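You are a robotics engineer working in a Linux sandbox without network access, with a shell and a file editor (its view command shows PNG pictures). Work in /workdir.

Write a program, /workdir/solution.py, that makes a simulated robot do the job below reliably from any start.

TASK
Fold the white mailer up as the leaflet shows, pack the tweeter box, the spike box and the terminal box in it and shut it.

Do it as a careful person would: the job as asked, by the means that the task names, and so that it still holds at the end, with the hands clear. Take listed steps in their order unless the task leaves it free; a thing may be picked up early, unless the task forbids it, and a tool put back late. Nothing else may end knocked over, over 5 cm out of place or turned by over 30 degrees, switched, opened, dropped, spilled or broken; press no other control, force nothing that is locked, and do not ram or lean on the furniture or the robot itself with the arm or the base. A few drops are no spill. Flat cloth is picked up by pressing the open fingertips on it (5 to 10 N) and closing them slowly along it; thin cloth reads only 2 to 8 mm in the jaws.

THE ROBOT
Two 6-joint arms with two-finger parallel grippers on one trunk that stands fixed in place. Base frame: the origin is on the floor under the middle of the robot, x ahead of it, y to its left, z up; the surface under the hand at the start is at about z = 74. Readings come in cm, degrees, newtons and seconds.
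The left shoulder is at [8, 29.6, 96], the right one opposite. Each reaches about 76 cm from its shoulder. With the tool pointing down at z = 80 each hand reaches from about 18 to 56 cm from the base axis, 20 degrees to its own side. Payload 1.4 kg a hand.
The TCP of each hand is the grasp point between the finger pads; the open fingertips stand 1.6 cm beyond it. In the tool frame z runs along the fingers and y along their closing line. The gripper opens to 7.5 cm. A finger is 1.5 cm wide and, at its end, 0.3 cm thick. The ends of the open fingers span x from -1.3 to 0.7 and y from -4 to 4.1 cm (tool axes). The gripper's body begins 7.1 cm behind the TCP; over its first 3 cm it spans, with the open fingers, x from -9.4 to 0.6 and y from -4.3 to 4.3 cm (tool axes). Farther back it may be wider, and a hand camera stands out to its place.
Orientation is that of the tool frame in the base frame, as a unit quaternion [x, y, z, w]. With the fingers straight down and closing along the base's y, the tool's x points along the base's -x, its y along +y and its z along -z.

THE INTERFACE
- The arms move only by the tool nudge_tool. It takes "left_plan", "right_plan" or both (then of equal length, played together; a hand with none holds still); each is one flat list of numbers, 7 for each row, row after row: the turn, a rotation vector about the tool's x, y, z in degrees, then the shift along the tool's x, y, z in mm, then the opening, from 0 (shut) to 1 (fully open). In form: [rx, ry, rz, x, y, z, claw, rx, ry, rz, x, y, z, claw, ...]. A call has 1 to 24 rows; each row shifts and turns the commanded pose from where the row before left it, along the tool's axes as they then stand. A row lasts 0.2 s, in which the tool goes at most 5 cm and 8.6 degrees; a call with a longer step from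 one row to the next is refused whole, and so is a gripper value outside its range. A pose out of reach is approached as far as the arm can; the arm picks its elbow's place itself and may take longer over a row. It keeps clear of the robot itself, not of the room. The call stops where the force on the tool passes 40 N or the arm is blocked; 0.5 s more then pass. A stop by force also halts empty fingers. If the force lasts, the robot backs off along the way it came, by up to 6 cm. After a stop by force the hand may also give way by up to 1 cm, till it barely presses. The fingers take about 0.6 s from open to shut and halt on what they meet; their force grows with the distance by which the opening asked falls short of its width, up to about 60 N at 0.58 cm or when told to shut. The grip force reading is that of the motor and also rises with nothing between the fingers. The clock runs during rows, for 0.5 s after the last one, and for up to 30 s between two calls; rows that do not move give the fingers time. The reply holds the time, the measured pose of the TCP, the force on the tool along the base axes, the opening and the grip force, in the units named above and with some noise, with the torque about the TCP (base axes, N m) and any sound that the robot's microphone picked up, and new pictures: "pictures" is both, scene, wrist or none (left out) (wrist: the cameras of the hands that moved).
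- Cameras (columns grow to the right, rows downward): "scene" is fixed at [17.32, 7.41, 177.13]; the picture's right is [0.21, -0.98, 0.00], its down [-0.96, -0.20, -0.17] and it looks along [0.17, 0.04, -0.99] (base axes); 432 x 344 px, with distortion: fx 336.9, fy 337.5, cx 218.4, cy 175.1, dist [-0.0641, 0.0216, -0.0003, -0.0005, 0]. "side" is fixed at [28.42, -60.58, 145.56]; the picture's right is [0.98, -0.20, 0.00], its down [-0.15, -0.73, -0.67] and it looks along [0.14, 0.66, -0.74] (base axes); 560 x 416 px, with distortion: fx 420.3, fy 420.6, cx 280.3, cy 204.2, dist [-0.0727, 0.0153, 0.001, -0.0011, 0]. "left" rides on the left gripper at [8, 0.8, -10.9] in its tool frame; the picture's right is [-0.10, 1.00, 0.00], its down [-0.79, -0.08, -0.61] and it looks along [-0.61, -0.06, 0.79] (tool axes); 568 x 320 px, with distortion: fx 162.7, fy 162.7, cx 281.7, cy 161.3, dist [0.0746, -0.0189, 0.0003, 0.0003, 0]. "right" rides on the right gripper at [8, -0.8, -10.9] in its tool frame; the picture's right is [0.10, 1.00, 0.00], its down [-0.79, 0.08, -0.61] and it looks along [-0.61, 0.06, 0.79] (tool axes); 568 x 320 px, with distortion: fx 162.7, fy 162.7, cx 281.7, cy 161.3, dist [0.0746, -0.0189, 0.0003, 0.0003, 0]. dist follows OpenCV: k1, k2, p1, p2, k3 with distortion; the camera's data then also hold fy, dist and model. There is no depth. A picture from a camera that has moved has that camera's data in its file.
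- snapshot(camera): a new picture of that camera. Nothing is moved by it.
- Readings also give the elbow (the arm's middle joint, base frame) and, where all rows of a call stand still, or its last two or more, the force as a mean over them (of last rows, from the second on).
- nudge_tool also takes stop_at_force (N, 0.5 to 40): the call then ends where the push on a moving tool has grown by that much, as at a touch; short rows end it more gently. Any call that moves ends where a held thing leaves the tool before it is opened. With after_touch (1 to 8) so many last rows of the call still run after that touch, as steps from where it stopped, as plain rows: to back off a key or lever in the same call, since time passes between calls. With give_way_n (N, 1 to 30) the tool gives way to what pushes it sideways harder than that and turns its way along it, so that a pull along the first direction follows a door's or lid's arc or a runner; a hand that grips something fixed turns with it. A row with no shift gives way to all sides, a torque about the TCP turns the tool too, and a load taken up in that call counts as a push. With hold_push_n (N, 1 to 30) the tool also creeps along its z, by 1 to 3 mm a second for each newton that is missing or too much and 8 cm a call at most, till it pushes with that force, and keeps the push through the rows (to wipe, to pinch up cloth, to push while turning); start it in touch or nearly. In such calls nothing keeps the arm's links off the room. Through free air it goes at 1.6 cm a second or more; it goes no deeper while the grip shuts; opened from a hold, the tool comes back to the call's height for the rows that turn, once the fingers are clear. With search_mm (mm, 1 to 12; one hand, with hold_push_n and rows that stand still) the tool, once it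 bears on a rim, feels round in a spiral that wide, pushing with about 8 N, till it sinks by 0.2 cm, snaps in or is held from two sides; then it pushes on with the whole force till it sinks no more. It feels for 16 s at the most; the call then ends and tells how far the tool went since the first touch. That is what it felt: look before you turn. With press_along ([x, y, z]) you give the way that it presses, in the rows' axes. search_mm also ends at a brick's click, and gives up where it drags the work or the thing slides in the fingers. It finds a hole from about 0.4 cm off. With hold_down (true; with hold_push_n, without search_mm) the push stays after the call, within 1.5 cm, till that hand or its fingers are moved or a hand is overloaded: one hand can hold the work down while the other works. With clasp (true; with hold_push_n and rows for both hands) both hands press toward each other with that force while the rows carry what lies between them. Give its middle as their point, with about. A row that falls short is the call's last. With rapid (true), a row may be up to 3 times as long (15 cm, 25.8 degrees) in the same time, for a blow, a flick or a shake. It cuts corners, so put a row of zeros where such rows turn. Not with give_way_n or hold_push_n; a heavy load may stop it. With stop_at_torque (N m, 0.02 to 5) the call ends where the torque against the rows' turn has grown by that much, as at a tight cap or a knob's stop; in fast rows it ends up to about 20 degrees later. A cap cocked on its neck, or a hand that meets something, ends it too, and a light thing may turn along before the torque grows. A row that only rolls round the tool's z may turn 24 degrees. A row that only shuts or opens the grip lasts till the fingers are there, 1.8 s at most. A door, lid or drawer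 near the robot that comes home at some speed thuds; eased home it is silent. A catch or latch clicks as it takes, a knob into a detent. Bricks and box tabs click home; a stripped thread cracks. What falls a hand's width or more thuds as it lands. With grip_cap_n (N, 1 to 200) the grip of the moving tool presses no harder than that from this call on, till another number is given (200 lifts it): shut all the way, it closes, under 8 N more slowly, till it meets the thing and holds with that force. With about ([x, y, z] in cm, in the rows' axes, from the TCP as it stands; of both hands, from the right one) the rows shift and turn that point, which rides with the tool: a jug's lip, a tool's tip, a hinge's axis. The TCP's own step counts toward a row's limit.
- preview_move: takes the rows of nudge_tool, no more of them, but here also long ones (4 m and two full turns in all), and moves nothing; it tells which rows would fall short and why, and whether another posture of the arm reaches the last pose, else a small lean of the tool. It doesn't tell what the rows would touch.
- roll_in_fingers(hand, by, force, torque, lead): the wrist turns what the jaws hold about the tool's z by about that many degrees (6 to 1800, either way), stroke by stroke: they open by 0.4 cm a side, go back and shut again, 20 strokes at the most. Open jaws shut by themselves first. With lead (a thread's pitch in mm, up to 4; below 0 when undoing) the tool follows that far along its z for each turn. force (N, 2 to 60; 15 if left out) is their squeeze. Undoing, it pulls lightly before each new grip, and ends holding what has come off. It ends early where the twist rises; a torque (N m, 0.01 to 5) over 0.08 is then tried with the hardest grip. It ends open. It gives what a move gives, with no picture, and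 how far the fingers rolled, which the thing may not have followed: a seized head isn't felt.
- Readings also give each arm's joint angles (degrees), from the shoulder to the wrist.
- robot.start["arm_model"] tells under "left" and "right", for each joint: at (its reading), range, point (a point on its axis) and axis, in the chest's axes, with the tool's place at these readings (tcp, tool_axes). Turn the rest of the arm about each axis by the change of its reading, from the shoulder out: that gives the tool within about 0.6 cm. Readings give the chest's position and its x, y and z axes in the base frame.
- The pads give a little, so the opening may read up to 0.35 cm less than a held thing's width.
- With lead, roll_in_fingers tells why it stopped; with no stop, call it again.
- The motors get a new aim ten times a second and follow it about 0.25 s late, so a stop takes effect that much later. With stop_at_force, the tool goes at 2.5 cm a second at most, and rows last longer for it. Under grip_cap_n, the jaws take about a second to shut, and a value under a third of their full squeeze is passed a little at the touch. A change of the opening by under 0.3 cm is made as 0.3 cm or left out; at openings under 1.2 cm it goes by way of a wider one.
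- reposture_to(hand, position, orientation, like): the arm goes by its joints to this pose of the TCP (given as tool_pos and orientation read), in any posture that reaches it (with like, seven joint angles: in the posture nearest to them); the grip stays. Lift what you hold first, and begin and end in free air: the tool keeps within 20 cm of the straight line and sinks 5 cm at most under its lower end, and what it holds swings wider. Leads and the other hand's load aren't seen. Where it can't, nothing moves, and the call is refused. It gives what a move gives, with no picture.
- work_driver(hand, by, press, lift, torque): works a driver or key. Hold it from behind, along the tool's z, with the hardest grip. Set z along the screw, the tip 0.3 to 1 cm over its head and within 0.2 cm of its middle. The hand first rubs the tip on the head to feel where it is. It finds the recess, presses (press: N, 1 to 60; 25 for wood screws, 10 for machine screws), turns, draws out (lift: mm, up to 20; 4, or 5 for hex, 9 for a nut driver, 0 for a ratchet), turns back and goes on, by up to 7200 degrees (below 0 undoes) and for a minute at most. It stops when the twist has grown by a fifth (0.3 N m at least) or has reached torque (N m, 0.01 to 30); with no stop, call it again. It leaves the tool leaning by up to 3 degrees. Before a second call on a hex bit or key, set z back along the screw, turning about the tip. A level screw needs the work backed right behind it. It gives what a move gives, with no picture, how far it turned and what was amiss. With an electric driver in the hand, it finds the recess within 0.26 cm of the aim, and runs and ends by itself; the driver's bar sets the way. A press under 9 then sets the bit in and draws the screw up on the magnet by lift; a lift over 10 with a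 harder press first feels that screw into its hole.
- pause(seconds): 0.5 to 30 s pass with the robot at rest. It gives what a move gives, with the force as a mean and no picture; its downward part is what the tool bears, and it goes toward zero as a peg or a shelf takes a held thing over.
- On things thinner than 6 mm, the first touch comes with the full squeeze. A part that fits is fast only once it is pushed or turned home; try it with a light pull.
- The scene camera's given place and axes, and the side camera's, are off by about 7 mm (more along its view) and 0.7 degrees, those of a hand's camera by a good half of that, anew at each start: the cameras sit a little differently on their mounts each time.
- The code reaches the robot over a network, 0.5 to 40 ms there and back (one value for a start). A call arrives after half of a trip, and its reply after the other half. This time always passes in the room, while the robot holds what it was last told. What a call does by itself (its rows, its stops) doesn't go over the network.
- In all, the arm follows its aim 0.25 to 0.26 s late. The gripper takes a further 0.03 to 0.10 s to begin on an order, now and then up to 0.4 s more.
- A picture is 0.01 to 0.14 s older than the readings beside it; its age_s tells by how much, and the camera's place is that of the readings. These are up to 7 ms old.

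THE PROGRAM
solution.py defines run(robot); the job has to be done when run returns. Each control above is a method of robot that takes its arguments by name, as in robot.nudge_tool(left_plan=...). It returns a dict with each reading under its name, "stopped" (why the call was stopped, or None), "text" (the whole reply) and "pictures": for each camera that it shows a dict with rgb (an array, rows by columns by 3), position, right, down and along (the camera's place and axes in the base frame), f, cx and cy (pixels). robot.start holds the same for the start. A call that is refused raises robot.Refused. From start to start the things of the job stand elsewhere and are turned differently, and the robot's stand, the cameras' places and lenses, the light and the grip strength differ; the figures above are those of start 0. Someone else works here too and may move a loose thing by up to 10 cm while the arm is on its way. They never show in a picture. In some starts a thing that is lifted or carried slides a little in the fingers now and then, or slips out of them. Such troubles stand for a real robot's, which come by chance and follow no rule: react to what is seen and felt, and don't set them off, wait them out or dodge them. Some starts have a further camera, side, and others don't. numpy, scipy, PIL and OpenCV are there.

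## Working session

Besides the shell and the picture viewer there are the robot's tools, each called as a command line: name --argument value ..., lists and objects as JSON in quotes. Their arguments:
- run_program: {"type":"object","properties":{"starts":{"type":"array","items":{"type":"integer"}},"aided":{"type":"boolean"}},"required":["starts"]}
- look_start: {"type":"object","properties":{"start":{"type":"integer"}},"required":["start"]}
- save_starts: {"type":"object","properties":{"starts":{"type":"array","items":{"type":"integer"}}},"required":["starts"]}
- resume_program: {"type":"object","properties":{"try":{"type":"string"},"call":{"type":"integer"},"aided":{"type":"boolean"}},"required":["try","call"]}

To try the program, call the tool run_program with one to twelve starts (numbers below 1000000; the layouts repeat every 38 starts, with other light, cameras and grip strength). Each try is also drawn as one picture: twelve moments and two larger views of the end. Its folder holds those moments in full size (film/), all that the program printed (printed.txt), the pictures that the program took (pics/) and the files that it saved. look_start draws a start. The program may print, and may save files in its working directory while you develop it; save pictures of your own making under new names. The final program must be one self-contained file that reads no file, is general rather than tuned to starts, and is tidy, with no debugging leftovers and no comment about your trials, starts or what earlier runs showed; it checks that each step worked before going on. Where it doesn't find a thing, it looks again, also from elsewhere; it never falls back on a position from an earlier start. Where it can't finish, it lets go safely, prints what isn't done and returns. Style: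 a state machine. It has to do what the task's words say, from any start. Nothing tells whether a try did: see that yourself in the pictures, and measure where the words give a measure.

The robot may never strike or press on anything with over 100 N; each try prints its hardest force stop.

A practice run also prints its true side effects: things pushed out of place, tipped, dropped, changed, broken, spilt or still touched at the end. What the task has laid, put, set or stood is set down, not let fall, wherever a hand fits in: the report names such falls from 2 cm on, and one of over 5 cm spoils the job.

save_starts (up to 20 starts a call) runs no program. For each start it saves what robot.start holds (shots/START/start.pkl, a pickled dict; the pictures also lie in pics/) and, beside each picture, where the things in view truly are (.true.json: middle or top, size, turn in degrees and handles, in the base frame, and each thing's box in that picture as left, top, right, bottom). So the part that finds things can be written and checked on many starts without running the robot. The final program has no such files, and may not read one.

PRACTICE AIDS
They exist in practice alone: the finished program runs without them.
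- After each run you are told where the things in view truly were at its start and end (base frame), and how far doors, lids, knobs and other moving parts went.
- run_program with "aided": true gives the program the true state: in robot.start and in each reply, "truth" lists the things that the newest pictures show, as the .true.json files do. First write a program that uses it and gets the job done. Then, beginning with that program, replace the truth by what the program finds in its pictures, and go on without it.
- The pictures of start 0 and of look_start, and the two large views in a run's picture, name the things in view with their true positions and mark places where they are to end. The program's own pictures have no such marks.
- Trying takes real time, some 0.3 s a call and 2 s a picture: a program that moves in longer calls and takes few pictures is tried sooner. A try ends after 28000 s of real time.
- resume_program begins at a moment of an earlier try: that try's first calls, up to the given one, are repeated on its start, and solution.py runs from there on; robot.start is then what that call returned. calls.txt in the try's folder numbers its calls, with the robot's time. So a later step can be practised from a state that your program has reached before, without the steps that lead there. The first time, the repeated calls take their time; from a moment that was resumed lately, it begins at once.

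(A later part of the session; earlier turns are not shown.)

```bash
cd /workdir; cat src/rig.py src/job.py exp/harness.py
```

```text
JAWS = 7.5
TIP = 1.6


class Trouble(Exception):
    """A step that did not work."""


def tip_at(point, R, corner=(0.0, 0.0)):
    """Tool pose that puts a point of the fingers' end (x, y in the tool) at a place."""
    return frame(R, np.asarray(point, float) - R @ [corner[0], corner[1], TIP])


def standing(point, R):
    """Tool pose in which the shut fingers stand on a level surface at a place."""
    return tip_at(point, R, (0.6 if R[2, 0] < -0.02 else -0.8 if R[2, 0] > 0.02 else 0.0,
                             -0.3 * np.clip(R[2, 1] / 0.02, -1, 1)))


def shifted(T, x=0.0, y=0.0, z=0.0):
    return frame(T[:3, :3], T[:3, 3] + [x, y, z])


def leaning(toward, degrees):
    """Direction of fingers that point down and, by so many degrees, toward a level direction."""
    return unit(toward) * math.sin(math.radians(degrees)) - Z * math.cos(math.radians(degrees))


def row_from(A, B, claw):
    D = inverse(A) @ B
    return [float(v) for v in (*np.degrees(rotvec(D[:3, :3])), *(10 * D[:3, 3]), claw)]


class Arm:
    def __init__(self, name, start, chest):
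        self.name = name
        self.kin = Kinematics(start["arm_model"][name], chest)
        self.errors = ArmErrors(self.kin)
        self.note(start)
        self.aim = self.reading
        self.claw = min(1.0, self.opening / JAWS)

    def note(self, reply):
        if self.name + "_tool_pos" in reply:
            self.reading = frame(Rot.from_quat(reply[self.name + "_orientation"]).as_matrix(), reply[self.name + "_tool_pos"])
            self.force = np.array(reply[self.name + "_force"], float)
            self.opening = reply[self.name + "_opening"]

    def margin(self, T):
        return self.kin.solve(T)[1]

    def body_clearance(self, T):
        """How far hand and wrist keep from the robot's plate and from the arm's own foot."""
        centres, radii = (a[:self.kin.HAND + 6] for a in self.kin.spheres(T))
        foot = self.kin.points[0]
        plate = np.maximum(centres[:, 0] - foot[0] - 10.0, centres[:, 2] - foot[2] + 5.0)
        return (np.minimum(plate, np.linalg.norm((centres - foot)[:, :2], axis=1) - 7.0) - radii).min()

    def outward(self, point):
        """The level direction from the arm's foot to a place."""
        return unit((np.asarray(point, float) - self.kin.points[0]) * [1, 1, 0])


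class Rig:
    """Moves the arms. Poses are true ones, given in the frame `self.work`; a number in a way sets the opening (cm)."""
    ROWS = 24

    def __init__(self, robot):
        self.robot = robot
        chest = frame(np.array(robot.start["chest axes"], float).T, robot.start["chest position"])
        self.arms = {hand: Arm(hand, robot.start, chest) for hand in HANDS}
        self.work = np.eye(4)

    def call(self, control, **arguments):
        reply = getattr(self.robot, control)(**arguments)
        for arm in self.arms.values():
            arm.note(reply)
        return reply

    def pose(self, hand):
        arm = self.arms[hand]
        return inverse(self.work) @ arm.errors.true(arm.reading)

    def aim(self, hand):
        arm = self.arms[hand]
        return inverse(self.work) @ arm.errors.true(arm.aim)

    def tip(self, hand):
        return apply(self.pose(hand), [0, 0, TIP])

    def lag(self, hand):
        """How far the soft arm stays behind its aim."""
        return self.aim(hand)[:3, 3] - self.pose(hand)[:3, 3]

    def force(self, hand):
        return self.work[:3, :3].T @ self.arms[hand].force

    def as_read(self, hand, T):
        return self.arms[hand].errors.read(self.work @ T)

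    def pushing(self, hand, T, force, corner=(0.0, 0.0)):
        """The aim that makes the fingers' end, or another point of the tool, push with a force (N) at T."""
        T = self.work @ T
        aim = self.arms[hand].kin.loaded(T, self.work[:3, :3] @ force, apply(T, [*corner, TIP][:3]))
        return inverse(self.work) @ aim

    def arms_gap(self, left, right):
        (a, ra), (b, rb) = (self.arms[hand].kin.spheres(self.work @ T) for hand, T in zip(HANDS, (left, right)))
        return (np.linalg.norm(a[:, None] - b, axis=2) - ra[:, None] - rb).min()

    def rows(self, hand, way, step, swing):
        """Cuts a way into rows of aim and claw. A pair of pose and opening changes both together."""
        arm = self.arms[hand]
        T, claw, out = arm.aim, arm.claw, []
        for item in way if isinstance(way, list) else [way]:
            goal, opening = item if isinstance(item, tuple) else (item, None) if np.ndim(item) else (None, item)
            T1 = T if goal is None else arm.kin.eased(self.as_read(hand, goal))
            claw1 = claw if opening is None else min(1.0, max(0.0, opening / JAWS))
            distance, angle = gap(T, T1)
            n = max(1, math.ceil(distance / step), math.ceil(angle / swing))
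            late = goal is not None
            out += [(blend(T, T1, k / n), claw + (claw1 - claw) * (k - late) / n) for k in range(1, n + 1)]
            T, claw = T1, claw1
        return out if out[-1][1] == claw else out + [(T, claw)]

    def send(self, plans, options):
        """One call with as many of the rows as fit in; gives the reply and how many of them are done."""
        numbers, owners = {hand: [] for hand in plans}, []
        for k, goals in enumerate(zip(*plans.values())):
            starts = [self.arms[hand].aim for hand in plans]
            gaps = [gap(A, T) for A, (T, _) in zip(starts, goals)]
            n = max(max(1, math.ceil(distance / 4.9), math.ceil(angle / 8.5)) for distance, angle in gaps)
            if owners and len(owners) + n > self.ROWS:
                break
            owners += [k] * n
            for hand, A, (T, claw) in zip(plans, starts, goals):
                arm = self.arms[hand]
                for i in range(1, n + 1):
                    numbers[hand] += row_from(arm.aim, blend(A, T, i / n), claw)
                    arm.aim, arm.claw = blend(A, T, i / n), claw
        reply = self.call("nudge_tool", **{hand + "_plan": plan for hand, plan in numbers.items()}, **options)
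        for hand, distance, angle in re.findall(r"(left|right) hand out of reach.*short by ([\d.]+) cm and ([\d.]+)", reply["text"]):
            if float(distance) > 0.3 or float(angle) > 3:
                self.arms[hand].aim = self.arms[hand].reading
        if not reply["stopped"]:
            return reply, owners[-1] + 1
        for arm in self.arms.values():
            arm.aim = arm.reading
        row = re.search(r"stopped in row (\d+)", reply["text"])
        return reply, owners[int(row.group(1)) - 1 if row else -1]

    def play(self, plans, carrying=False, **options):
        """Plays rows. Card that slides out from between the fingers ends a call; the rest is then taken up again."""
        count = max(len(plan) for plan in plans.values())
        plans = {hand: plan + plan[-1:] * (count - len(plan)) for hand, plan in plans.items()}
        resting = {hand: (arm.aim, arm.claw) for hand, arm in self.arms.items() if hand not in plans}
        slips = 0
        while count:
            reply, done = self.send(plans, options)
            count -= done
            plans = {hand: plan[done:] for hand, plan in plans.items()}
            if reply["stopped"]:
                slips += 1
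                if carrying or slips > 4 or "held thing left" not in reply["stopped"]:
                    break
                plans.update({hand: [row] * count for hand, row in resting.items()})
        return reply

    def move(self, ways, step=3.0, swing=7.0, **options):
        return self.play({hand: self.rows(hand, way, step, swing) for hand, way in ways.items()}, **options)

    def swing_rows(self, hand, goals, opening):
        """Rows through free air that go evenly in the joints from pose to pose."""
        arm = self.arms[hand]
        T, fine = arm.aim, []
        for goal in goals:
            T1 = arm.kin.eased(self.as_read(hand, goal))
            q0, q1 = arm.kin.solve(T)[0], arm.kin.solve(T1)[0]
            rest0, rest1 = inverse(arm.kin.forward(q0)) @ T, inverse(arm.kin.forward(q1)) @ T1
            n = max(2, math.ceil(np.abs(q1 - q0).max() / 1.5))
            for k in range(1, n + 1):
                P = arm.kin.forward(q0 + (q1 - q0) * k / n) @ blend(rest0, rest1, k / n)
                P[2, 3] = max(P[2, 3], T[2, 3] + (T1[2, 3] - T[2, 3]) * k / n - 0.5)
                fine.append(P)
            T = T1
        poses, last = [], arm.aim
        for P, following in zip(fine, fine[1:]):
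            distance, angle = gap(last, following)
            if distance > 4.2 or angle > 8.4:
                poses.append(P)
                last = P
        claw = arm.claw if opening is None else min(1.0, opening / JAWS)
        return [(P, claw) for P in poses + [T]]

    def reachable(self, hand, goals):
        """Asks the robot whether the hand could travel by way of these poses."""
        poses = [T for T, _ in self.swing_rows(hand, goals, None)]
        poses = [self.arms[hand].aim] + poses[::-math.ceil(len(poses) / self.ROWS)][::-1]
        plan = [number for A, B in zip(poses, poses[1:]) for number in row_from(A, B, 1.0)]
        return "fall short" not in self.call("preview_move", **{hand + "_plan": plan})["text"]

    def travel(self, goals, opening=None):
        """Takes the hands through free air by way of the given poses."""
        for hand in goals:
            arm = self.arms[hand]
            if gap(arm.aim, arm.reading)[0] > 1.2:
                arm.aim = frame(arm.aim[:3, :3], arm.reading[:3, 3])
        reply = self.play({hand: self.swing_rows(hand, way if isinstance(way, list) else [way], opening)
                           for hand, way in goals.items()})
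        if reply["stopped"]:
            raise Trouble("an arm met something on its way")
        return reply

    def settle(self, hand, T, tries=2, within=0.1, axes=(1, 1, 1)):
        """Makes up for what the soft arm falls short of a place."""
        for _ in range(tries):
            miss = (T[:3, 3] - self.pose(hand)[:3, 3]) * axes
            if np.linalg.norm(miss) < within:
                break
            self.move({hand: shifted(self.aim(hand), *np.clip(miss, -2.5, 2.5))})


WALLS = {-1: "front", 1: "back"}
TRAY = grid(np.arange(-9, 9.1, 0.5), np.arange(-5.5, 5.6, 0.5), CARD)
LOOKOUTS = [ASIDE, gazing(40, 36, 98, 0, 0, 0), gazing(33, 20, 103, 20, 20, 0), gazing(26, 48, 95, -120, 20, 60)]


class GiveUp(Exception):
    """The job cannot be finished."""


class Job:
    """A state machine: after each step the cameras look again, and what they show decides the next state."""
    TRIES = 6

    def __init__(self, robot):
        self.rig = Rig(robot)
        self.eyes = Eyes(self.rig)
        self.plan, self.pose, self.views = None, None, []
        self.folds = dict.fromkeys(PANELS, 0.0)
        self.loose = {}
        self.boxes, self.packed, self.held = {}, {}, None
        self.felt, self.locked = Counter(), set()
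        self.tries = Counter()

    def run(self):
        while state := self.next_state():
            name, *arguments = state
            key = (name, *(a for a in arguments if isinstance(a, (str, int))))
            self.tries[key] += 1
            if self.tries[key] > self.TRIES:
                raise GiveUp(f"{name.replace('_', ' ')} failed again and again")
            self.enter(name, arguments)

    def enter(self, name, arguments):
        try:
            getattr(self, name)(*arguments)
        except (Trouble, self.rig.robot.Refused) as trouble:
            print(f"{name.replace('_', ' ')}: {trouble}")
            self.recover()
        if self.plan:
            self.look()

    def next_state(self):
        folds = self.folds
        if not self.plan:
            return ("survey",)
        if min(folds["front"], folds["back"]) < 72 and not self.locked:
            if max(folds["front"], folds["back"]) < 60 and not self.lies_at(self.plan.across, 2.5, 6):
                return self.clearing("turning") or ("turn_blank",)
            return self.clearing("walls") or (("raise_front",) if folds["front"] < 10 else ("raise_back",) if self.tuck_height() < 1.6
                                              else ("stand_back",) if folds["back"] < 72 else ("stand_front",))
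        if not self.locked and not self.lies_at(self.plan.facing, 1.8, 4):
            return self.clearing("sliding") or ("slide",)
        for side in (s for s in HANDS[::-1] if s not in self.locked):
            if min(folds[f"{side} {wall} ear"] for wall in WALLS.values()) < 65:
                return self.clearing("sides") or ("turn_ears", side)
        for side in (s for s in HANDS[::-1] if s not in self.locked):
            return self.clearing("sides") or ("roll_side", side)
        for name in (n for n in GOODS if n not in self.packed):
            return ("seek", name) if name not in self.boxes else self.clearing("packing") or ("pack", name)
        if folds["lid"] > 84:
            return None
        if folds["tuck"] < 45:
            return ("bend_tuck",)
        for side in HANDS:
            if folds[f"{side} wing"] < 85:
                return ("turn_wing", side)
        return ("shut",)

    # What is known of the table

    def lies_at(self, goal, distance, angle):
        return (np.array(gap(self.pose, goal)) < (distance, angle)).all()

    def tuck_height(self):
        return apply(panel_frames(self.folds)["tuck"], [0, 31.3, 0])[2]

    def bench(self):
        return Bench(self.rig, self.plan.table, placed(self.pose, self.folds), self.boxes)

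    def clearing(self, stage):
        bench, (now, later) = self.bench(), self.plan.needs(stage, self.pose)
        for name in self.boxes:
            move = self.tries["park", name] + self.tries["draw", name] < 6 and bench.clearing(name, now, later, stage == "packing")
            if move:
                return move[0], name, move[1:]
        return None

    def look(self):
        self.views = self.eyes.look(*self.eyes.fixed, *HANDS)
        self.follow_mailer()
        self.rig.work, self.loose = self.pose, {}
        self.follow_boxes(self.views)

    def follow_mailer(self):
        self.pose, self.folds = track_mailer(self.views, self.pose, self.folds, self.loose)

    def follow_boxes(self, views):
        bench, table = self.bench(), self.plan.table
        for name in GOODS:
            found = name not in self.packed and find_box(views, bench.frames, name, CELLS, (table.inside > 0) & (table.room > 0))
            if np.ndim(found):
                self.boxes[name] = bench.laid(name, found)

    def sight_box(self, hand, name):
        """From above a box, looks until it lies still; gives its pose, turned as near as may be to the known one."""
        known, last = self.boxes[name], None
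        for _ in range(5):
            around = known[:3, 3] + grid(np.arange(-12, 12.1, 0.75), np.arange(-12, 12.1, 0.75), 0)
            found = find_box(self.eyes.look(hand), placed(self.pose, self.folds), name, around)
            if found is None:
                del self.boxes[name]
                raise Trouble(f"the {name} is not where it was")
            found = min((found @ frame(turn(Z, a)) for a in like_turns(name)), key=lambda pose: gap(pose, known)[1])
            if last is not None and gap(found, last)[0] < 0.35:
                self.boxes[name] = found
                if gap(found, known)[0] < 2 and gap(found, known)[1] < 12:
                    return found
                break
            last = found
        raise Trouble(f"the {name} has moved")

    def recover(self):
        """Sets down what is held, lets go, and takes both hands up and out of the way."""
        rig = self.rig
        rig.work = np.eye(4)
        try:
            if self.held and holds(rig, *self.held[:2]):
                hand, name, T = self.held
                rig.travel({hand: [shifted(rig.pose(hand), z=3), shifted(T, z=10), shifted(T, z=3)]})
                set_down(rig, hand, name, T, JAWS)
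            self.held = None
            for hand, arm in rig.arms.items():
                here = rig.pose(hand)
                if here[2, 3] < REST[2, 3] - 3:
                    rig.move({hand: [here, arm.opening + 1.5, shifted(here, z=min(12, REST[2, 3] - here[2, 3]))]}, step=2, grip_cap_n=200)
            rest(rig, *HANDS)
        except (Trouble, rig.robot.Refused) as trouble:
            print(f"letting go: {trouble}")

    # The states

    def survey(self):
        rig, eyes = self.rig, self.eyes
        rig.travel({hand: mirrored(ASIDE, hand) for hand in HANDS}, 0)
        fixed, close = eyes.look(*eyes.fixed), []
        blank = search_blank(fixed, (15, 65), (-30, 35), np.arange(0, 360, 4))
        blank = fit_mailer(fixed[:1], blank, {}, {}, (8, 4, 3))[0]
        for T in CALIBRATION_POSES:
            rig.travel({hand: mirrored(T, hand) for hand in HANDS})
            close += eyes.look(*HANDS)
        rest(rig, *HANDS)
        self.pose = eyes.calibrate(close, fixed, blank)
        self.plan = Plan(Table(fixed + close, self.pose))
        self.follow_boxes(fixed + close)

    def seek(self, name):
        for T in LOOKOUTS:
            self.rig.travel({hand: inverse(self.rig.work) @ mirrored(T, hand) for hand in HANDS})
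            self.follow_boxes(self.eyes.look(*self.eyes.fixed, *HANDS))
            if name in self.boxes:
                break
        rest(self.rig, *HANDS)

    def pick_up(self, hand, name, grip):
        self.rig.work = np.eye(4)
        self.rig.travel({hand: way_down(self.rig, hand, self.boxes[name] @ grip)}, JAWS)
        T = self.sight_box(hand, name) @ grip
        self.held = hand, name, T
        return take(self.rig, hand, name, T)

    def park(self, name, move):
        hand, grip, put = move
        put = shifted(put, z=self.pick_up(hand, name, grip))
        self.rig.travel({hand: self.bench().carrying(hand, self.held[2], put)})
        set_down(self.rig, hand, name, put, JAWS)
        self.held, self.boxes[name] = None, put @ inverse(grip)
        lift_off(self.rig, hand, 6)
        rest(self.rig, hand)

    def draw(self, name, move):
        self.rig.work = np.eye(4)
        hand, way = move
        slide_fingers(self.rig, {hand: (way, [0 * Z] * len(way))})

    def turn_blank(self):
        self.rig.work, poses = np.eye(4), self.plan.drags(self.pose)
        ways = squeezing(self.bench(), poses)
        self.loose, self.pose = {"pose": 6}, poses[len(ways["left"][0]) - 2]
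        slide_fingers(self.rig, ways)

    def raise_front(self):
        self.loose = {"front": 20}
        self.felt["front"] = pry_front(self.rig)

    def raise_back(self):
        self.loose = {"back": 10, "lid": 5}
        self.felt["back"] = pry_back(self.rig)

    def stand_back(self):
        self.loose = {"back": 84, "lid": -19}
        fold_back(self.rig, self.felt["back"], self.folds["back"] > 45)

    def stand_front(self):
        self.loose = {"front": 85}
        fold_front(self.rig, self.felt["front"])

    def slide(self):
        self.loose, self.pose = {"pose": 6}, self.plan.facing
        slide_by_front_wall(self.rig, self.folds["front"], self.pose)

    def turn_ears(self, side):
        hold_for_side(self.rig, SIDES[side])
        for e, wall in WALLS.items():
            if self.folds[f"{side} {wall} ear"] < 65:
                self.loose[f"{side} {wall} ear"] = 85
                fold_ear(self.rig, SIDES[side], e)
        rest(self.rig, side)
        leave_the_tray(self.rig, SIDES[side])

    def roll_side(self, side):
        rig, s = self.rig, SIDES[side]
        hold_for_side(rig, s)
        if self.folds[f"{side} inner"] < 12:
            self.loose = {f"{side} inner": 25}
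            self.felt[side] = pry_side(rig, s)
            rest(rig, side)
            self.look()
        if self.folds[f"{side} inner"] >= 12:
            self.loose = {f"{side} {part}": 90 for part in ("outer", "top", "inner")}
            roll_side(rig, s, self.felt[side])
            if lock_side(rig, s, self.felt[side]):
                self.locked.add(side)
            rest(rig, side)
        leave_the_tray(rig, s)

    def pack(self, name):
        rig, choice = self.rig, self.bench().packing_grip(name, self.boxes[name])
        if not choice:
            raise Trouble(f"no hand can take the {name}")
        hand, grip = choice
        high, lean = self.pick_up(hand, name, grip), math.degrees(math.acos(-grip[2, 2]))
        rig.travel({hand: self.bench().carrying(hand, self.held[2], self.pose @ shifted(beside_the_tray(SIDES[hand], lean), z=-3))})
        rig.work = self.pose
        put_in_the_tray(rig, hand, name, lean, high)
        self.held, self.packed[name] = None, self.boxes.pop(name)

    def bend_tuck(self):
        self.loose = {"tuck": 57, "lid": -19}
        crease_tuck(self.rig, 1, self.folds["lid"])

    def turn_wing(self, side):
        self.loose = {f"{side} wing": 95, "lid": -14}
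        fold_wing(self.rig, SIDES[side], self.folds["lid"])

    def shut(self):
        self.loose = {"lid": 90, "tuck": 88}
        shut_lid(self.rig, 1, self.folds["lid"], self.folds["tuck"])


import pickle, os, sys, time, io, glob, traceback
np.set_printoptions(precision=2, suppress=True, linewidth=170)
import builtins
say = builtins.print
def print(*a, file=None, **k):
    if file: return say(*a, file=file)
    with open('out.txt', 'a') as f: say(*a, file=f)
SHORT = lambda n: n[13:].replace(' wall top', ' top').replace('lid wing', 'wing').replace(' wall', '').replace(' flap', '')
TINY = lambda n: n.replace('left ', 'L').replace('right ', 'R').replace(' ear', 'E').replace('front', 'f').replace('back', 'b') if ' ' in n else n
def truth_pose(T):
    A = [(0, 0)]; B = [T['']['centre'][:2]]
    for n in ('front', 'back', 'left outer', 'right outer'):
        if n in T: A.append(PANELS[n][1]); B.append(T[n]['pivot'][:2])
    A = np.array(A, float); B = np.array(B); a = A - A.mean(0); c = B - B.mean(0)
    th = np.degrees(np.arctan2((a[:, 0] * c[:, 1] - a[:, 1] * c[:, 0]).sum(), (a * c).sum())) if len(A) > 2 else T['']['yaw']
    R = turn(Z, th); return frame(R, np.r_[B.mean(0) - R[:2, :2] @ A.mean(0), 74])
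def true_now(job, *cams):
    job.rig.truth = {}
    for c in cams or ('scene',): job.rig.call('snapshot', camera=c)
    T = {SHORT(n): t for n, t in job.rig.truth.items() if n.startswith('white mailer')}
    return job.G @ truth_pose(T), {n: t['now'] for n, t in T.items() if 'now' in t}
def xyz(T): return '(%.1f %.1f %.0f)' % (T[0, 3], T[1, 3], yaw_of(T))
class DevRig(Rig):
    n = 0; t = 0
    def call(s, control, **a):
        r = Rig.call(s, control, **a); s.n += control != 'preview_move' or COUNT_PREVIEWS; s.t = r.get('time_s', s.t)
        if control == 'snapshot':
            s.pics = getattr(s, 'pics', 0) + 1
            for t in r.get('truth') or (): s.truth[t['name']] = t
        if control == 'nudge_tool':
            for l in r['text'].split('\n'):
                if not re.match(r"(time_s|stops so|chest|(left|right)(_| joints allow))", l) or "click" in l: print('  >>%d' % s.n, re.sub(r'approached as far as the arm can|\(1 is at the shoulder\)|\(the readings are.*', '', l)[:130])
        if control == 'preview_move': return r
        with open('log.txt', 'a') as f:
            print(s.n, '%.1f' % s.t, control, {k: v for k, v in a.items() if not k.endswith('_plan')} or '', *('%s tip %s z %s aim %s F %s g %.1f |' % (h[0], s.tip(h).round(1), np.degrees(np.arcsin(s.pose(h)[:2, 2])).round(0), apply(s.aim(h), [0, 0, TIP]).round(1), s.force(h).round(0), s.arms[h].opening) for h in HANDS if h + '_plan' in a), file=f)
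        return r
class Pickler(pickle.Pickler):
    def persistent_id(s, o):
        if o is s.robot: return 'robot'
        if isinstance(o, type) and globals().get(o.__name__) is o and o.__module__ == Job.__module__: return o.__name__
class Unpickler(pickle.Unpickler):
    def persistent_load(s, i): return s.robot if i == 'robot' else globals()[i]
def packed_view(v): return {**v.__dict__, 'rgb': cv2.imencode('.png', (v.rgb - 4).astype(np.uint8))[1]}
class DevJob(Job):
    TRIES = 4; G = None; looks = 0; shown = {}
    def __init__(s, robot):
        Job.__init__(s, robot); s.rig.__class__ = DevRig; s.rig.truth = {}
    def enter(s, name, args):
        views, s.views = s.views, []
        for A in s.rig.arms.values(): A.errors.views = []
        with open('ck_%d.pkl' % s.rig.n, 'wb') as f: p = Pickler(f); p.robot = s.rig.robot; p.dump(s)
        s.views = views; s.state = name
        print('#%d %s %s' % (s.rig.n, name, ' '.join(a.split()[0] for a in args if isinstance(a, str))), args[1][0] + ' ' + xyz(args[1][2] @ inverse(args[1][1])) if name == 'park' else '', flush=True)
        if name in STOP_AT or s.rig.n > LAST_CALL: raise GiveUp('stop')
        Job.enter(s, name, args)
    def survey(s):
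        Job.survey(s); t = s.plan.table; print('   table', t.front, t.right, t.left, xyz(s.plan.across), xyz(s.pose), list(s.eyes.fixed))
    def look(s):
        s.rig.truth = {}; old = dict(s.boxes); Job.look(s); o = ''
        for n in GOODS:
            t = s.rig.truth.get(n)
            if t and s.G is not None:
                P = s.G @ level(*t['centre'][:2], t['yaw'])
                if n in s.packed:
                    if s.state == 'pack': o += ' %s in %s z%.1f' % (n[:2], xyz(inverse(s.pose) @ P), t['centre'][2] - 74)
                elif n not in s.boxes or gap(P, s.boxes[n])[0] > 1: o += ' %s MISSEEN %s true %s' % (n[:2], xyz(s.boxes[n]) if n in s.boxes else None, xyz(P))
            if n in s.boxes and (n not in old or gap(old[n], s.boxes[n])[0] > 1.2): o += ' %s now %s' % (n[:2], xyz(s.boxes[n]))
        if o: print('  ', o)
    def follow_mailer(s):
        T = {SHORT(n): t for n, t in s.rig.truth.items() if n.startswith('white mailer')}; M = folds = None
        if '' in T:
            M = truth_pose(T)
            if s.G is None: s.G = s.pose @ inverse(M)
            M = s.G @ M; folds = {**getattr(s, 'true_folds', s.folds), **{n: a for n, a in s.loose.items() if n != 'pose'}, **{n: t['now'] for n, t in T.items() if 'now' in t}}; s.true_folds = folds
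        pickle.dump(dict(views=[packed_view(v) for v in s.views], pose=s.pose, folds=s.folds, loose=s.loose, state=s.state, M=M, true=folds, seen=list(T), locked=set(s.locked)), open('look_%03d.pkl' % s.rig.n, 'wb'))
        before = s.pose
        if TRUE_MAILER: s.pose, s.folds = M, folds
        else: Job.follow_mailer(s)
        new = {n: a for n, a in s.folds.items() if abs(a - s.shown.get(n, 0)) > 2.5}; s.shown = {**s.shown, **new}
        o = ' '.join('%s=%.0f' % (TINY(n), a) for n, a in new.items())
        if gap(before, s.pose)[0] > .3 or gap(before, s.pose)[1] > 1: o += ' moved ' + xyz(inverse(before) @ s.pose)
        if M is not None and not TRUE_MAILER:
            if gap(M, s.pose)[0] > .35 or gap(M, s.pose)[1] > 1.2: o += ' POSE ERR ' + xyz(inverse(M) @ s.pose)
            o += ''.join(' ERR %s %.0f/%.0f' % (TINY(n), s.folds[n], folds[n]) for n in s.loose if n in T and abs(s.folds[n] - folds[n]) > 6)
        if o: print('    ', o)
def run(robot):
    t0 = time.time()
    if RESUME:
        with open(glob.glob('/workdir/runs/%s/ck_%d.pkl' % RESUME)[0], 'rb') as f: u = Unpickler(f); u.robot = robot; job = u.load()
        job.tries = Counter(); PREPARE(job)
    else: job = DevJob(robot)
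    try: MAIN(job); print('DONE'); say('DONE')
    except GiveUp as e: print('GIVE UP', e); say('GIVE UP', e)
    print('t=%.0f real %.0f' % (job.rig.t, time.time() - t0))
COUNT_PREVIEWS = True; TRUE_MAILER = True; RESUME = None; STOP_AT = (); LAST_CALL = 1200; PREPARE = lambda job: None; MAIN = lambda job: job.run()
```

```bash
cd /workdir; for s in 0 30; do echo == $s; awk '$1>=308 && $1<=366' runs/084_start$s/log.txt | grep -v snapshot | cut -c1-150 | sed 's/nudge_tool//; s/  */ /g' | awk -v s=$s '(s==0 && $1<=340) || (s==30 && $1>=338)'; done; ls runs/084_start0 | head -50 | tr '\n' ' '; ls runs/084_start0/film | tr '\n' ' '
```

```text
== 0
309 393.4 l tip [-3.6 -0.1 5.3] z [16. 1.] aim [-3.9 -0.5 4.5] F [-0. 1. 1.] g 0.0 |
310 394.5 l tip [-3.7 -0.3 2.1] z [16. 0.] aim [-3.9 -0.5 1.3] F [-0. 0. 0.] g 0.0 |
311 395.2 l tip [-4. -0.6 1.2] z [16. 0.] aim [-4.2 -0.7 0.4] F [1. 1. 1.] g 0.0 |
312 398.4 l tip [-4.2 -1.3 0.1] z [15. -1.] aim [-6.4 -4.7 -4.7] F [-3. 1. 21.] g 0.0 |
313 399.9 r tip [24.3 -2. 4.9] z [-14. 2.] aim [24.5 -2.5 4.6] F [-1. -0. 1.] g 4.0 |
314 400.8 r tip [24.3 -1.9 1.9] z [-14. 2.] aim [24.5 -2.5 1.6] F [-0. -1. 1.] g 4.0 |
315 401.6 r tip [24.4 -2.5 1.4] z [-14. 1.] aim [24.7 -3. 1.2] F [-0. 0. 1.] g 4.0 |
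316 404.9 r tip [23.1 -2.5 0.6] z [-15. 1.] aim [19.6 -3.4 0.8] F [9. 1. 5.] g 4.1 |
317 408.2 r tip [19.4 -2.5 7. ] z [-9. 1.] aim [16.6 -2.6 6.6] F [ 5. -1. 6.] g 4.0 |
318 409.7 r tip [20.5 -2.9 8.2] z [-9. 1.] aim [20.6 -2.5 8.8] F [-1. -1. -0.] g 4.0 |
319 411.0 r tip [27.7 -5.2 19.3] z [ 0. 11.] aim [28.2 -5.5 19.4] F [-1. 1. 0.] g 0.0 |
320 412.0 pause {'seconds': 0.5}
325 415.4 r tip [27.2 -2.5 4.3] z [-45. 6.] aim [27.5 -2.5 4. ] F [-1. -1. 1.] g 0.0 |
326 417.3 r tip [24.4 -2.3 0.6] z [-56. 4.] aim [16.1 -2.6 9. ] F [ 0. -0. 1.] g 0.0 |
327 421.6 r tip [11.9 -2.3 7.8] z [-48. 5.] aim [11.8 -2.3 8.4] F [2. 1. 0.] g 6.0 |
328 423.8 r tip [ 9.4 -2.4 7.1] z [-41. 6.] aim [ 9.2 -2.5 7.1] F [ 4. -1. 4.] g 5.6 |
329 426.0 r tip [ 8. -2.6 8.4] z [-5. 9.] aim [ 9.6 -2.7 3.4] F [ 4. -4. 27.] g 2.0 |
330 427.5 {'grip_cap_n': 200} r tip [ 7.4 -2.5 8.5] z [-6. 9.] aim [ 9.6 -2.7 3.4] F [ 2. -5. 27.] g 0.0 |
331 429.4 r tip [ 8. -3.4 8.6] z [-5. 16.] aim [10. 2.1 0.6] F [ 0. -1. 5.] g 1.6 |
332 430.5 r tip [ 7.8 -2.5 8.7] z [-6. 18.] aim [ 8. -3.4 8.6] F [ 0. -1. 2.] g 1.0 |
333 433.8 r tip [10.2 8.4 3.7] z [ 3. 49.] aim [10.9 0.5 -1. ] F [3. 5. 4.] g 1.0 |
334 434.9 r tip [10.8 5.1 0.9] z [ 4. 42.] aim [11.8 -1.1 -2.4] F [ 2. 0. 10.] g 1.0 |
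335 436.1 r tip [10.8 5. 0.8] z [ 4. 42.] aim [12.7 -2.8 -3.6] F [ 1. -1. 14.] g 1.0 |
336 437.2 r tip [10.7 4.8 0.4] z [ 4. 42.] aim [13.6 -4.5 -4.7] F [ 1. -1. 16.] g 1.0 |
337 438.3 r tip [10.8 4.6 0.2] z [ 4. 42.] aim [14.6 -6.3 -5.7] F [ 1. -2. 23.] g 1.0 |
338 439.4 r tip [11. 4.3 -0.3] z [ 4. 41.] aim [15.6 -8. -6.6] F [ 1. -2. 25.] g 1.0 |
339 443.8 r tip [9.9 3.7 9.3] z [ 1. 40.] aim [ 9.5 3. 10.4] F [-0. -0. -0.] g 4.5 |
340 444.9 r tip [19. 1.2 12.7] z [ 1. 40.] aim [19.5 1. 12.4] F [-1. 1. -0.] g 4.5 |
== 30
339 461.3 l tip [-3.7 -0.4 5.3] z [15. 1.] aim [-3.9 -0.5 4.5] F [-0. -0. 1.] g 0.0 |
340 462.4 l tip [-3.7 -0.5 2.2] z [15. 1.] aim [-3.9 -0.5 1.3] F [0. 0. 0.] g 0.0 |
341 463.2 l tip [-4. -0.5 1.2] z [15. 1.] aim [-4.1 -0.5 0.4] F [ 0. -0. 1.] g 0.0 |
342 466.3 l tip [-4.2 -1.3 0.2] z [14. -1.] aim [-6.3 -4.8 -4.9] F [-4. -0. 20.] g 0.0 |
343 467.7 r tip [24.5 -2.9 5.2] z [-14. 1.] aim [24.5 -2.5 4.6] F [-0. -0. 1.] g 4.0 |
344 468.8 r tip [24.5 -2.8 2. ] z [-14. 1.] aim [24.5 -2.5 1.6] F [ 1. -0. 1.] g 4.0 |
345 469.6 r tip [24.5 -2.9 1.4] z [-14. 0.] aim [24.5 -2.2 1.1] F [-0. -0. 1.] g 4.0 |
346 472.7 r tip [23.1 -2.5 0.6] z [-15. -0.] aim [19.5 -2.1 0.7] F [10. 0. 3.] g 4.1 |
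347 476.1 r tip [19.3 -2.6 7. ] z [-11. 1.] aim [16.8 -2.5 6.7] F [6. 1. 6.] g 4.0 |
348 477.7 r tip [20.8 -3.6 8.3] z [-10. 0.] aim [20.6 -2.6 8.8] F [-0. 0. -0.] g 4.0 |
349 479.0 r tip [27.6 -5.1 19.1] z [-0. 9.] aim [27.9 -4.2 19.4] F [-1. 2. -1.] g 0.0 |
350 480.0 pause {'seconds': 0.5}
355 483.5 r tip [27.4 -3.3 4.5] z [-44. 5.] aim [27.5 -2.5 4. ] F [-2. -2. 1.] g 0.0 |
356 485.6 r tip [23.5 -3.3 0.6] z [-57. 4.] aim [16.1 -2.6 8.9] F [ 0. 0. -0.] g 0.0 |
357 490.0 r tip [12.2 -2.3 7.6] z [-48. 5.] aim [11.8 -2.3 8.3] F [ 3. 0. -1.] g 6.0 |
358 492.0 r tip [ 9.7 -3.1 6.2] z [-39. 5.] aim [ 9.2 -2.5 7.1] F [ 1. 1. -0.] g 5.6 |
359 494.5 r tip [10. -2.7 3.3] z [-0. 8.] aim [ 9.6 -2.7 3.4] F [ 1. -0. 2.] g 2.1 |
360 496.0 {'grip_cap_n': 200} r tip [10. -2.6 3.2] z [-0. 9.] aim [ 9.6 -2.7 3.4] F [1. 1. 2.] g 0.0 |
361 497.4 r tip [ 9.9 -2.6 3.1] z [-1. 9.] aim [10.5 2.1 0.6] F [1. 1. 1.] g 1.6 |
362 498.7 r tip [ 9.9 -2.6 3.1] z [-1. 9.] aim [ 9.9 -2.6 3.1] F [ 1. -0. 2.] g 1.0 |
363 499.5 r tip [ 9.9 -2.6 3.1] z [-1. 9.] aim [11.4 0.6 -1. ] F [ 1. 0. -0.] g 1.0 |
364 500.2 r tip [ 9.9 -2.6 3.1] z [-1. 9.] aim [12.3 -1. -2.3] F [1. 0. 0.] g 1.0 |
365 501.0 r tip [ 9.9 -2.6 3.1] z [-1. 9.] aim [13.2 -2.6 -3.5] F [ 1. -1. 1.] g 1.0 |
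366 501.7 r tip [ 9.9 -2.6 3.1] z [-1. 9.] aim [14.2 -4.3 -4.5] F [ 1. -0. 0.] g 1.0 |
calls.txt ck_0.pkl ck_114.pkl ck_138.pkl ck_153.pkl ck_173.pkl ck_193.pkl ck_217.pkl ck_238.pkl ck_254.pkl ck_281.pkl ck_308.pkl ck_351.pkl ck_367.pkl ck_410.pkl ck_441.pkl ck_76.pkl film film.png log.txt look_058.pkl look_097.pkl look_135.pkl look_150.pkl look_170.pkl look_190.pkl look_214.pkl look_235.pkl look_251.pkl look_278.pkl look_305.pkl look_324.pkl look_348.pkl look_364.pkl look_383.pkl look_407.pkl look_438.pkl look_469.pkl out.txt pics printed.txt solution.py 00_0s.png 01_34s.png 02_78s.png 03_107s.png 04_145s.png 05_191s.png 06_282s.png 07_378s.png 08_452s.png 09_521s.png 10_582s.png 11_631s.png 
```

```bash
cd /workdir; cat src/kin.py | sed -n 1,175p; cat mont.py
```

```text
import math
import re
from collections import Counter
from itertools import islice, takewhile
import numpy as np
import cv2
from scipy.optimize import least_squares
from scipy.spatial.transform import Rotation as Rot

X, Y, Z = np.eye(3)
HANDS = ("left", "right")


def unit(v):
    v = np.asarray(v, float)
    return v / np.linalg.norm(v)


def turn(axis, degrees):
    """Rotation matrix about an axis."""
    return cv2.Rodrigues(unit(axis) * math.radians(degrees))[0]


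def rotvec(R):
    return Rot.from_matrix(R).as_rotvec()


def frame(R=None, p=None):
    T = np.eye(4)
    if R is not None:
        T[:3, :3] = R
    if p is not None:
        T[:3, 3] = p
    return T


def inverse(T):
    return frame(T[:3, :3].T, -T[:3, :3].T @ T[:3, 3])


def apply(T, points):
    return np.asarray(points, float) @ T[:3, :3].T + T[:3, 3]


def hinge(point, axis, degrees):
    R = turn(axis, degrees)
    return frame(R, np.asarray(point, float) - R @ np.asarray(point, float))


def twist(x, about=(0, 0, 0)):
    """Small rigid motion: rotation vector x[:3] (radians) about a point, then shift x[3:]."""
    R = cv2.Rodrigues(np.array(x[:3], float))[0]
    return frame(R, np.asarray(about, float) - R @ np.asarray(about, float) + x[3:6])


def blend(A, B, s):
    R = A[:3, :3] @ cv2.Rodrigues(rotvec(A[:3, :3].T @ B[:3, :3]) * s)[0]
    return frame(R, A[:3, 3] + s * (B[:3, 3] - A[:3, 3]))


def gap(A, B):
    """Distance (cm) and angle (degrees) between two poses."""
    cos = (np.trace(A[:3, :3].T @ B[:3, :3]) - 1) / 2
    return np.linalg.norm(A[:3, 3] - B[:3, 3]), math.degrees(math.acos(max(-1.0, min(1.0, cos))))


def aimed(z, x):
    """Tool orientation with the fingers along z and the camera's side toward x."""
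    z = unit(z)
    x = unit(np.asarray(x, float) - z * (z @ np.asarray(x, float)))
    return np.column_stack([x, np.cross(z, x), z])


def wrap(degrees):
    return (degrees + 180.0) % 360.0 - 180.0


class Kinematics:
    """Forward and inverse kinematics of one arm, from the model that the robot gives."""
    USED = [0, 1, 3, 4, 5, 6]
    HAND = 13
    STIFFNESS = np.array([75.0, 75.0, 75.0, 11.0, 11.0, 11.0])

    def __init__(self, model, chest):
        self.at = np.array(model["at"], float)[self.USED]
        self.range = np.array(model["range"], float)[self.USED]
        self.points = apply(chest, np.array(model["point"])[self.USED])
        self.axes = np.array([unit(a) for a in np.array(model["axis"])[self.USED] @ chest[:3, :3].T])
        tool = Rot.from_matrix(np.array(model["tool_axes"]).T).as_matrix()
        self.tool = chest @ frame(tool, model["tcp"])
        p, a = self.points, self.axes
        wrist = p[5] + a[5] * ((p[4] - p[5]) @ a[5])
        self.wrist_in_tool = apply(inverse(self.tool), wrist)
        out = np.cross(a[1], Z)
        self.heading = math.degrees(math.atan2(out[1], out[0]))
        self.shoulder_out = (p[1] - p[0]) @ out
        self.lengths, self.slopes = [], []
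        for v in (p[2] - p[1], p[3] - p[2], wrist - p[3]):
            self.lengths.append(math.hypot(v @ out, v[2]))
            self.slopes.append(math.degrees(math.atan2(v[2], v @ out)))
        self.swing_sign = 1.0 if a[4] @ out > 0 else -1.0

    def links(self, q):
        """The motion of each link away from the model's own posture."""
        T, out = np.eye(4), []
        for point, axis, change in zip(self.points, self.axes, q - self.at):
            T = T @ hinge(point, axis, change)
            out.append(T)
        return out

    def forward(self, q):
        return self.links(q)[-1] @ self.tool

    def loaded(self, T, force, point):
        """The command under which the soft joints let the tool rest at T while it pushes at a point with a force."""
        q = self.solve(T)[0]
        L = self.links(q)
        torque = [np.cross(link[:3, :3] @ axis, point - apply(link, at)) @ force / 100
                  for link, axis, at in zip(L, self.axes, self.points)]
        return self.forward(q + np.degrees(torque / self.STIFFNESS)) @ inverse(L[-1] @ self.tool) @ T

    def spheres(self, T):
        """Centres and radii of spheres that roughly fill the hand (the first HAND of them) and the arm."""
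        L, p = self.links(self.solve(T)[0]), self.points
        wrist, swing = apply(T, self.wrist_in_tool), apply(L[3], p[4])
        shoulder, elbow, pitch = apply(L[0], p[1]), apply(L[1], p[2]), apply(L[2], p[3])
        parts = [(apply(T, [[0, 0, 0.6], [-1.2, 0, -1.6], [4, 0, -11.8]]), 1.0),
                 (apply(T, [[-2.4, 0, -4], [8.3, 0, -11.3]]), 2.4),
                 (apply(T, [[x, y, -7.2] for x in (-7.2, -4.4, -1.6) for y in (-2.2, 2.2)]), 2.3),
                 (apply(T, [[-4.4, 0, -10.5], [-4.4, 0, -13.5]]), 3.0),
                 (np.linspace(wrist, wrist + 1.45 * (swing - wrist), 3), 4.3), (np.linspace(pitch, swing, 3), 4.5),
                 (np.linspace(elbow, pitch, 8), 3.3), (np.linspace(shoulder, elbow, 7), 4.7)]
        return np.vstack([c for c, _ in parts]), np.concatenate([[r] * len(c) for c, r in parts])

    def eased(self, T, margin=3.0):
        """The pose turned about its point by as little as keeps the wrist's joints off their limits."""
        place, x = T[:3, 3] + T[:3, 2], T[:3, 0]
        for _ in range(8):
            q = self.solve(T)[0]
            held = np.r_[q[:3], np.clip(q, self.range[:, 0] + margin, self.range[:, 1] - margin)[3:]]
            if np.abs(held - q).max() < 0.3:
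                break
            R = (self.forward(held) @ inverse(self.forward(q)) @ T)[:3, :3]
            R = aimed(R[:, 2], x) if held[5] == q[5] else R
            T, x = frame(R, place - R[:, 2]), R[:, 0]
        return T

    def solve(self, T):
        """Joint angles for a tool pose and their least margin to a limit (degrees; below 0 out of reach)."""
        wrist = apply(T, self.wrist_in_tool)
        d = wrist - self.points[0]
        heading = math.atan2(d[1], d[0])
        out = np.array([math.cos(heading), math.sin(heading), 0.0])
        side = np.array([-out[1], out[0], 0.0])
        z = T[:3, 2]
        slope = math.atan2(z[2], z @ out)
        if slope > math.pi / 2:
            slope -= 2 * math.pi
        a, b, c = self.lengths
        r = d @ out - self.shoulder_out - c * math.cos(slope)
        h = wrist[2] - self.points[1][2] - c * math.sin(slope)
        reach = math.hypot(r, h)
        spare = a + b - 0.8 - reach
        reach = min(max(reach, 3.0), a + b)
        base = math.atan2(h, r)
        upper = base + math.acos(min(1.0, (a * a + reach * reach - b * b) / (2 * a * reach)))
        fore = base - math.acos(min(1.0, (b * b + reach * reach - a * a) / (2 * b * reach)))
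        d1, d2, d3 = (s0 - math.degrees(s) for s0, s in zip(self.slopes, (upper, fore, slope)))
        q = self.at.copy()
        q[0] += wrap(math.degrees(heading) - self.heading) * self.axes[0][2]
        q[1:4] += d1, d2 - d1, d3 - d2
        q[4] = 90.0 + self.swing_sign * math.degrees(math.asin(max(-1.0, min(1.0, z @ side))))
        swing_axis = np.cross(out * math.cos(slope) + Z * math.sin(slope), side)
        q[5] = math.degrees(math.atan2(-swing_axis @ T[:3, 1], -swing_axis @ T[:3, 0])) * self.swing_sign
        return q, min((q - self.range[:, 0]).min(), (self.range[:, 1] - q).min(), 5 * spare)
"""mont.py RUN cam x0,y0,x1,y1|all scale cols [first:last]"""
import sys,glob,cv2,numpy as np,os
d=sorted(glob.glob(f'/workdir/runs/{sys.argv[1]}*'))[-1] if sys.argv[1]!='L' else sorted(glob.glob('/workdir/runs/*'))[-1]
fs=sorted(f for c in sys.argv[2].split(',') for f in (glob.glob(f'{d}/pics/*_{c}.png') if c!='film' else glob.glob(f'{d}/film/*.png')))
if len(sys.argv)>6:
    a=sys.argv[6]; fs=eval(f'fs[{a}]') if ':' in a else [fs[int(k)] for k in a.split(',')]
sc=float(sys.argv[4]);cols=int(sys.argv[5]);ims=[]
for f in fs:
    im=cv2.imread(f)
    if 'left.' in f or 'right.' in f: im=im[::-1,::-1]
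    if sys.argv[3]!='all': x0,y0,x1,y1=map(int,sys.argv[3].split(',')); im=im[y0:y1,x0:x1]
    im=cv2.resize(im,None,fx=sc,fy=sc,interpolation=cv2.INTER_CUBIC); cv2.putText(im,os.path.basename(f)[:-4],(3,14),0,.45,(0,0,255),1); ims.append(im)
H=max(i.shape[0] for i in ims);W=max(i.shape[1] for i in ims)
ims=[np.pad(i,((0,H-i.shape[0]),(0,W-i.shape[1]),(0,0))) for i in ims]
while len(ims)%cols: ims.append(ims[0]*0)
o=np.vstack([np.hstack(ims[k:k+cols]) for k in range(0,len(ims),cols)]); cv2.imwrite('/workdir/tmp/a.png',o); print(d,len(fs),o.shape)
```

```bash
cd /workdir; cat > tmp/lg.sh <<'E'
#!/bin/bash
# lg.sh RUN_DIR_SUFFIX from to
awk -v a=$2 -v b=$3 '$1>=a && $1<=b' /workdir/runs/$1/log.txt | grep -v 'snapshot\|pause' | sed "s/nudge_tool//; s/{'grip_cap_n': 200}//; s/  */ /g; s/\[ /[/g; s/\. / /g; s/\.\]/]/g; s/ |\$//; s/ \]/]/g" | cut -d' ' -f1,3- | sed 's/ tip / /g'
E
chmod +x tmp/lg.sh; echo 6; tmp/lg.sh 084_start6 412 426; echo 9; tmp/lg.sh 084_start9 424 440; echo 21; tmp/lg.sh 084_start21 505 522
```

```text
6
412 r [28 -2.2 5.3] z [-41 4] aim [27.5 -2.5 4] F [-2 1 -0] g 0.0
413 r [17 -2.3 8.3] z [-55 2] aim [16.1 -2.6 8.9] F [1 1 0] g 0.0
414 r [12.2 -2.3 7.9] z [-45 3] aim [11.8 -2.2 8.3] F [2 1 0] g 6.0
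415 r [10.1 -2.6 7.2] z [-37 4] aim [9.2 -2.5 7] F [5 1 3] g 5.6
416 r [9 -2.8 8.4] z [-0 7] aim [9.6 -2.6 3.4] F [3 -2 27] g 2.1
417 r [9 -2.8 8] z [0 7] aim [9.6 -2.6 3.4] F [-0 -0 4] g 0.0
418 r [7.8 7.5 6.9] z [-1 50] aim [10.1 2.1 0.6] F [3 -6 18] g 1.6
419 r [7.9 7.6 6.9] z [-1 50] aim [10.1 2.1 0.6] F [3 -5 18] g 1.0
420 r [8 7.8 6.7] z [-1 51] aim [11 0.7 -1] F [2 -7 22] g 1.0
421 r [8.1 7.7 6.1] z [-0 50] aim [12 -0.8 -2.3] F [1 -7 24] g 1.0
422 r [8.2 7.7 5.8] z [-0 51] aim [13.1 -2.4 -3.5] F [3 -6 27] g 1.0
423 r [8.2 7.8 5.7] z [-0 51] aim [14.1 -4 -4.6] F [1 -6 30] g 1.0
424 r [7.8 9.2 7.7] z [-0 56] aim [15.2 -5.6 -5.6] F [0 -3 4] g 1.0
425 r [8.3 8.3 7.3] z [-1 54] aim [14.9 -4.4 -4] F [1 0 3] g 1.0
426 r [10.2 1.6 8.5] z [2 34] aim [9.5 3 10.3] F [-0 0 -1] g 4.5
9
424 r [27.1 -2.1 5.2] z [-44 6] aim [27.5 -2.5 4] F [-0 0 0] g 0.0
425 r [16.3 -2.1 9.1] z [-59 4] aim [16.1 -2.6 8.9] F [2 1 -2] g 0.0
426 r [11.4 -2 9.1] z [-49 5] aim [11.8 -2.2 8.3] F [1 -0 0] g 6.0
427 r [8.6 -2.1 8.2] z [-41 6] aim [9.2 -2.5 7] F [-1 1 0] g 5.6
428 r [9.1 -2.2 5.4] z [-1 8] aim [9.6 -2.6 3.4] F [3 -1 4] g 2.4
429 r [9.3 -2.2 5.4] z [-1 8] aim [9.6 -2.6 3.4] F [3 -0 6] g 2.0
430 r [9.2 -1.2 5.5] z [-1 27] aim [10 2.1 0.6] F [1 -1 2] g 2.0
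431 r [9.3 -1.1 5.5] z [-1 27] aim [9.2 -1.2 5.5] F [1 -1 2] g 1.7
432 r [7.6 4.9 4.6] z [-4 43] aim [11 0.6 -1] F [3 -13 28] g 1.5
433 r [7.6 4.8 4.4] z [-4 43] aim [12 -0.9 -2.3] F [3 -13 31] g 1.4
434 r [7.6 4.8 4.2] z [-4 43] aim [13 -2.5 -3.5] F [5 -14 34] g 1.4
435 r [9.7 3.1 5.5] z [0 38] aim [9.5 3 10.3] F [0 0 1] g 4.5
436 r [18.9 2.1 7.9] z [-1 40] aim [19.7 1.1 7.5] F [-2 1 1] g 4.5
437 r [29.7 -5.2 18.4] z [1 9] aim [29.1 -3.9 19.4] F [0 -1 -1] g 0.0
438 l [-4.2 -0 8.8] z [14 1] aim [-3.9 0.3 9.6] F [-1 0 -1] g 0.0
439 l [-28.8 -2.9 19.3] z [1 9] aim [-28.9 -2.8 19.4] F [0 2 -0] g 0.0
21
505 r [27.5 -2.3 4.6] z [-44 6] aim [27.5 -2.5 4.1] F [-1 0 0] g 0.0
506 r [23.6 -1.7 1.3] z [-55 7] aim [16.1 -2.6 9] F [0 1 -1] g 0.0
507 r [12.2 -1.9 8.6] z [-49 6] aim [11.8 -2.2 8.4] F [1 3 0] g 6.0
508 r [9.7 -2.1 7.5] z [-41 6] aim [9.2 -2.5 7.1] F [2 0 1] g 5.6
509 r [9.1 -2 4.2] z [-2 8] aim [9.6 -2.6 3.5] F [-1 -1 2] g 2.1
510 r [9.2 -2 4.2] z [-2 8] aim [9.6 -2.6 3.5] F [0 0 4] g 1.7
511 r [8.5 4.1 4.2] z [-3 40] aim [10 2.1 0.7] F [2 -10 17] g 1.8
512 r [8.5 4.3 4.1] z [-3 40] aim [10 2.1 0.7] F [2 -7 16] g 1.2
513 r [8.5 4.3 4.1] z [-2 41] aim [11 0.6 -0.9] F [2 -10 22] g 1.2
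514 r [8.5 4.5 3.2] z [-2 42] aim [12 -0.9 -2.2] F [1 -5 19] g 1.2
515 r [8.7 4.5 2.7] z [-2 42] aim [13 -2.5 -3.4] F [-1 -3 18] g 1.2
516 r [8.8 4.3 2] z [-1 41] aim [14 -4.1 -4.5] F [-1 -2 23] g 1.2
517 r [9 4.2 1.6] z [-1 41] aim [15 -5.7 -5.4] F [-3 -1 24] g 1.2
518 r [9.1 4.1 1.5] z [-1 41] aim [16.1 -7.4 -6.3] F [-2 -1 29] g 1.1
519 r [8.4 4.5 1.8] z [-3 42] aim [9.5 3 10.4] F [-0 -1 4] g 2.1
520 r [19 1.6 2.8] z [-1 39] aim [18.4 2.5 3.8] F [0 1 -0] g 4.5
521 r [28.9 -4 19.5] z [5 5] aim [28.6 -3.7 19.4] F [-0 1 -1] g 0.8
522 l [-3.7 0.2 9.8] z [17 1] aim [-3 0.4 10.8] F [-0 -0 -2] g 0.0
```

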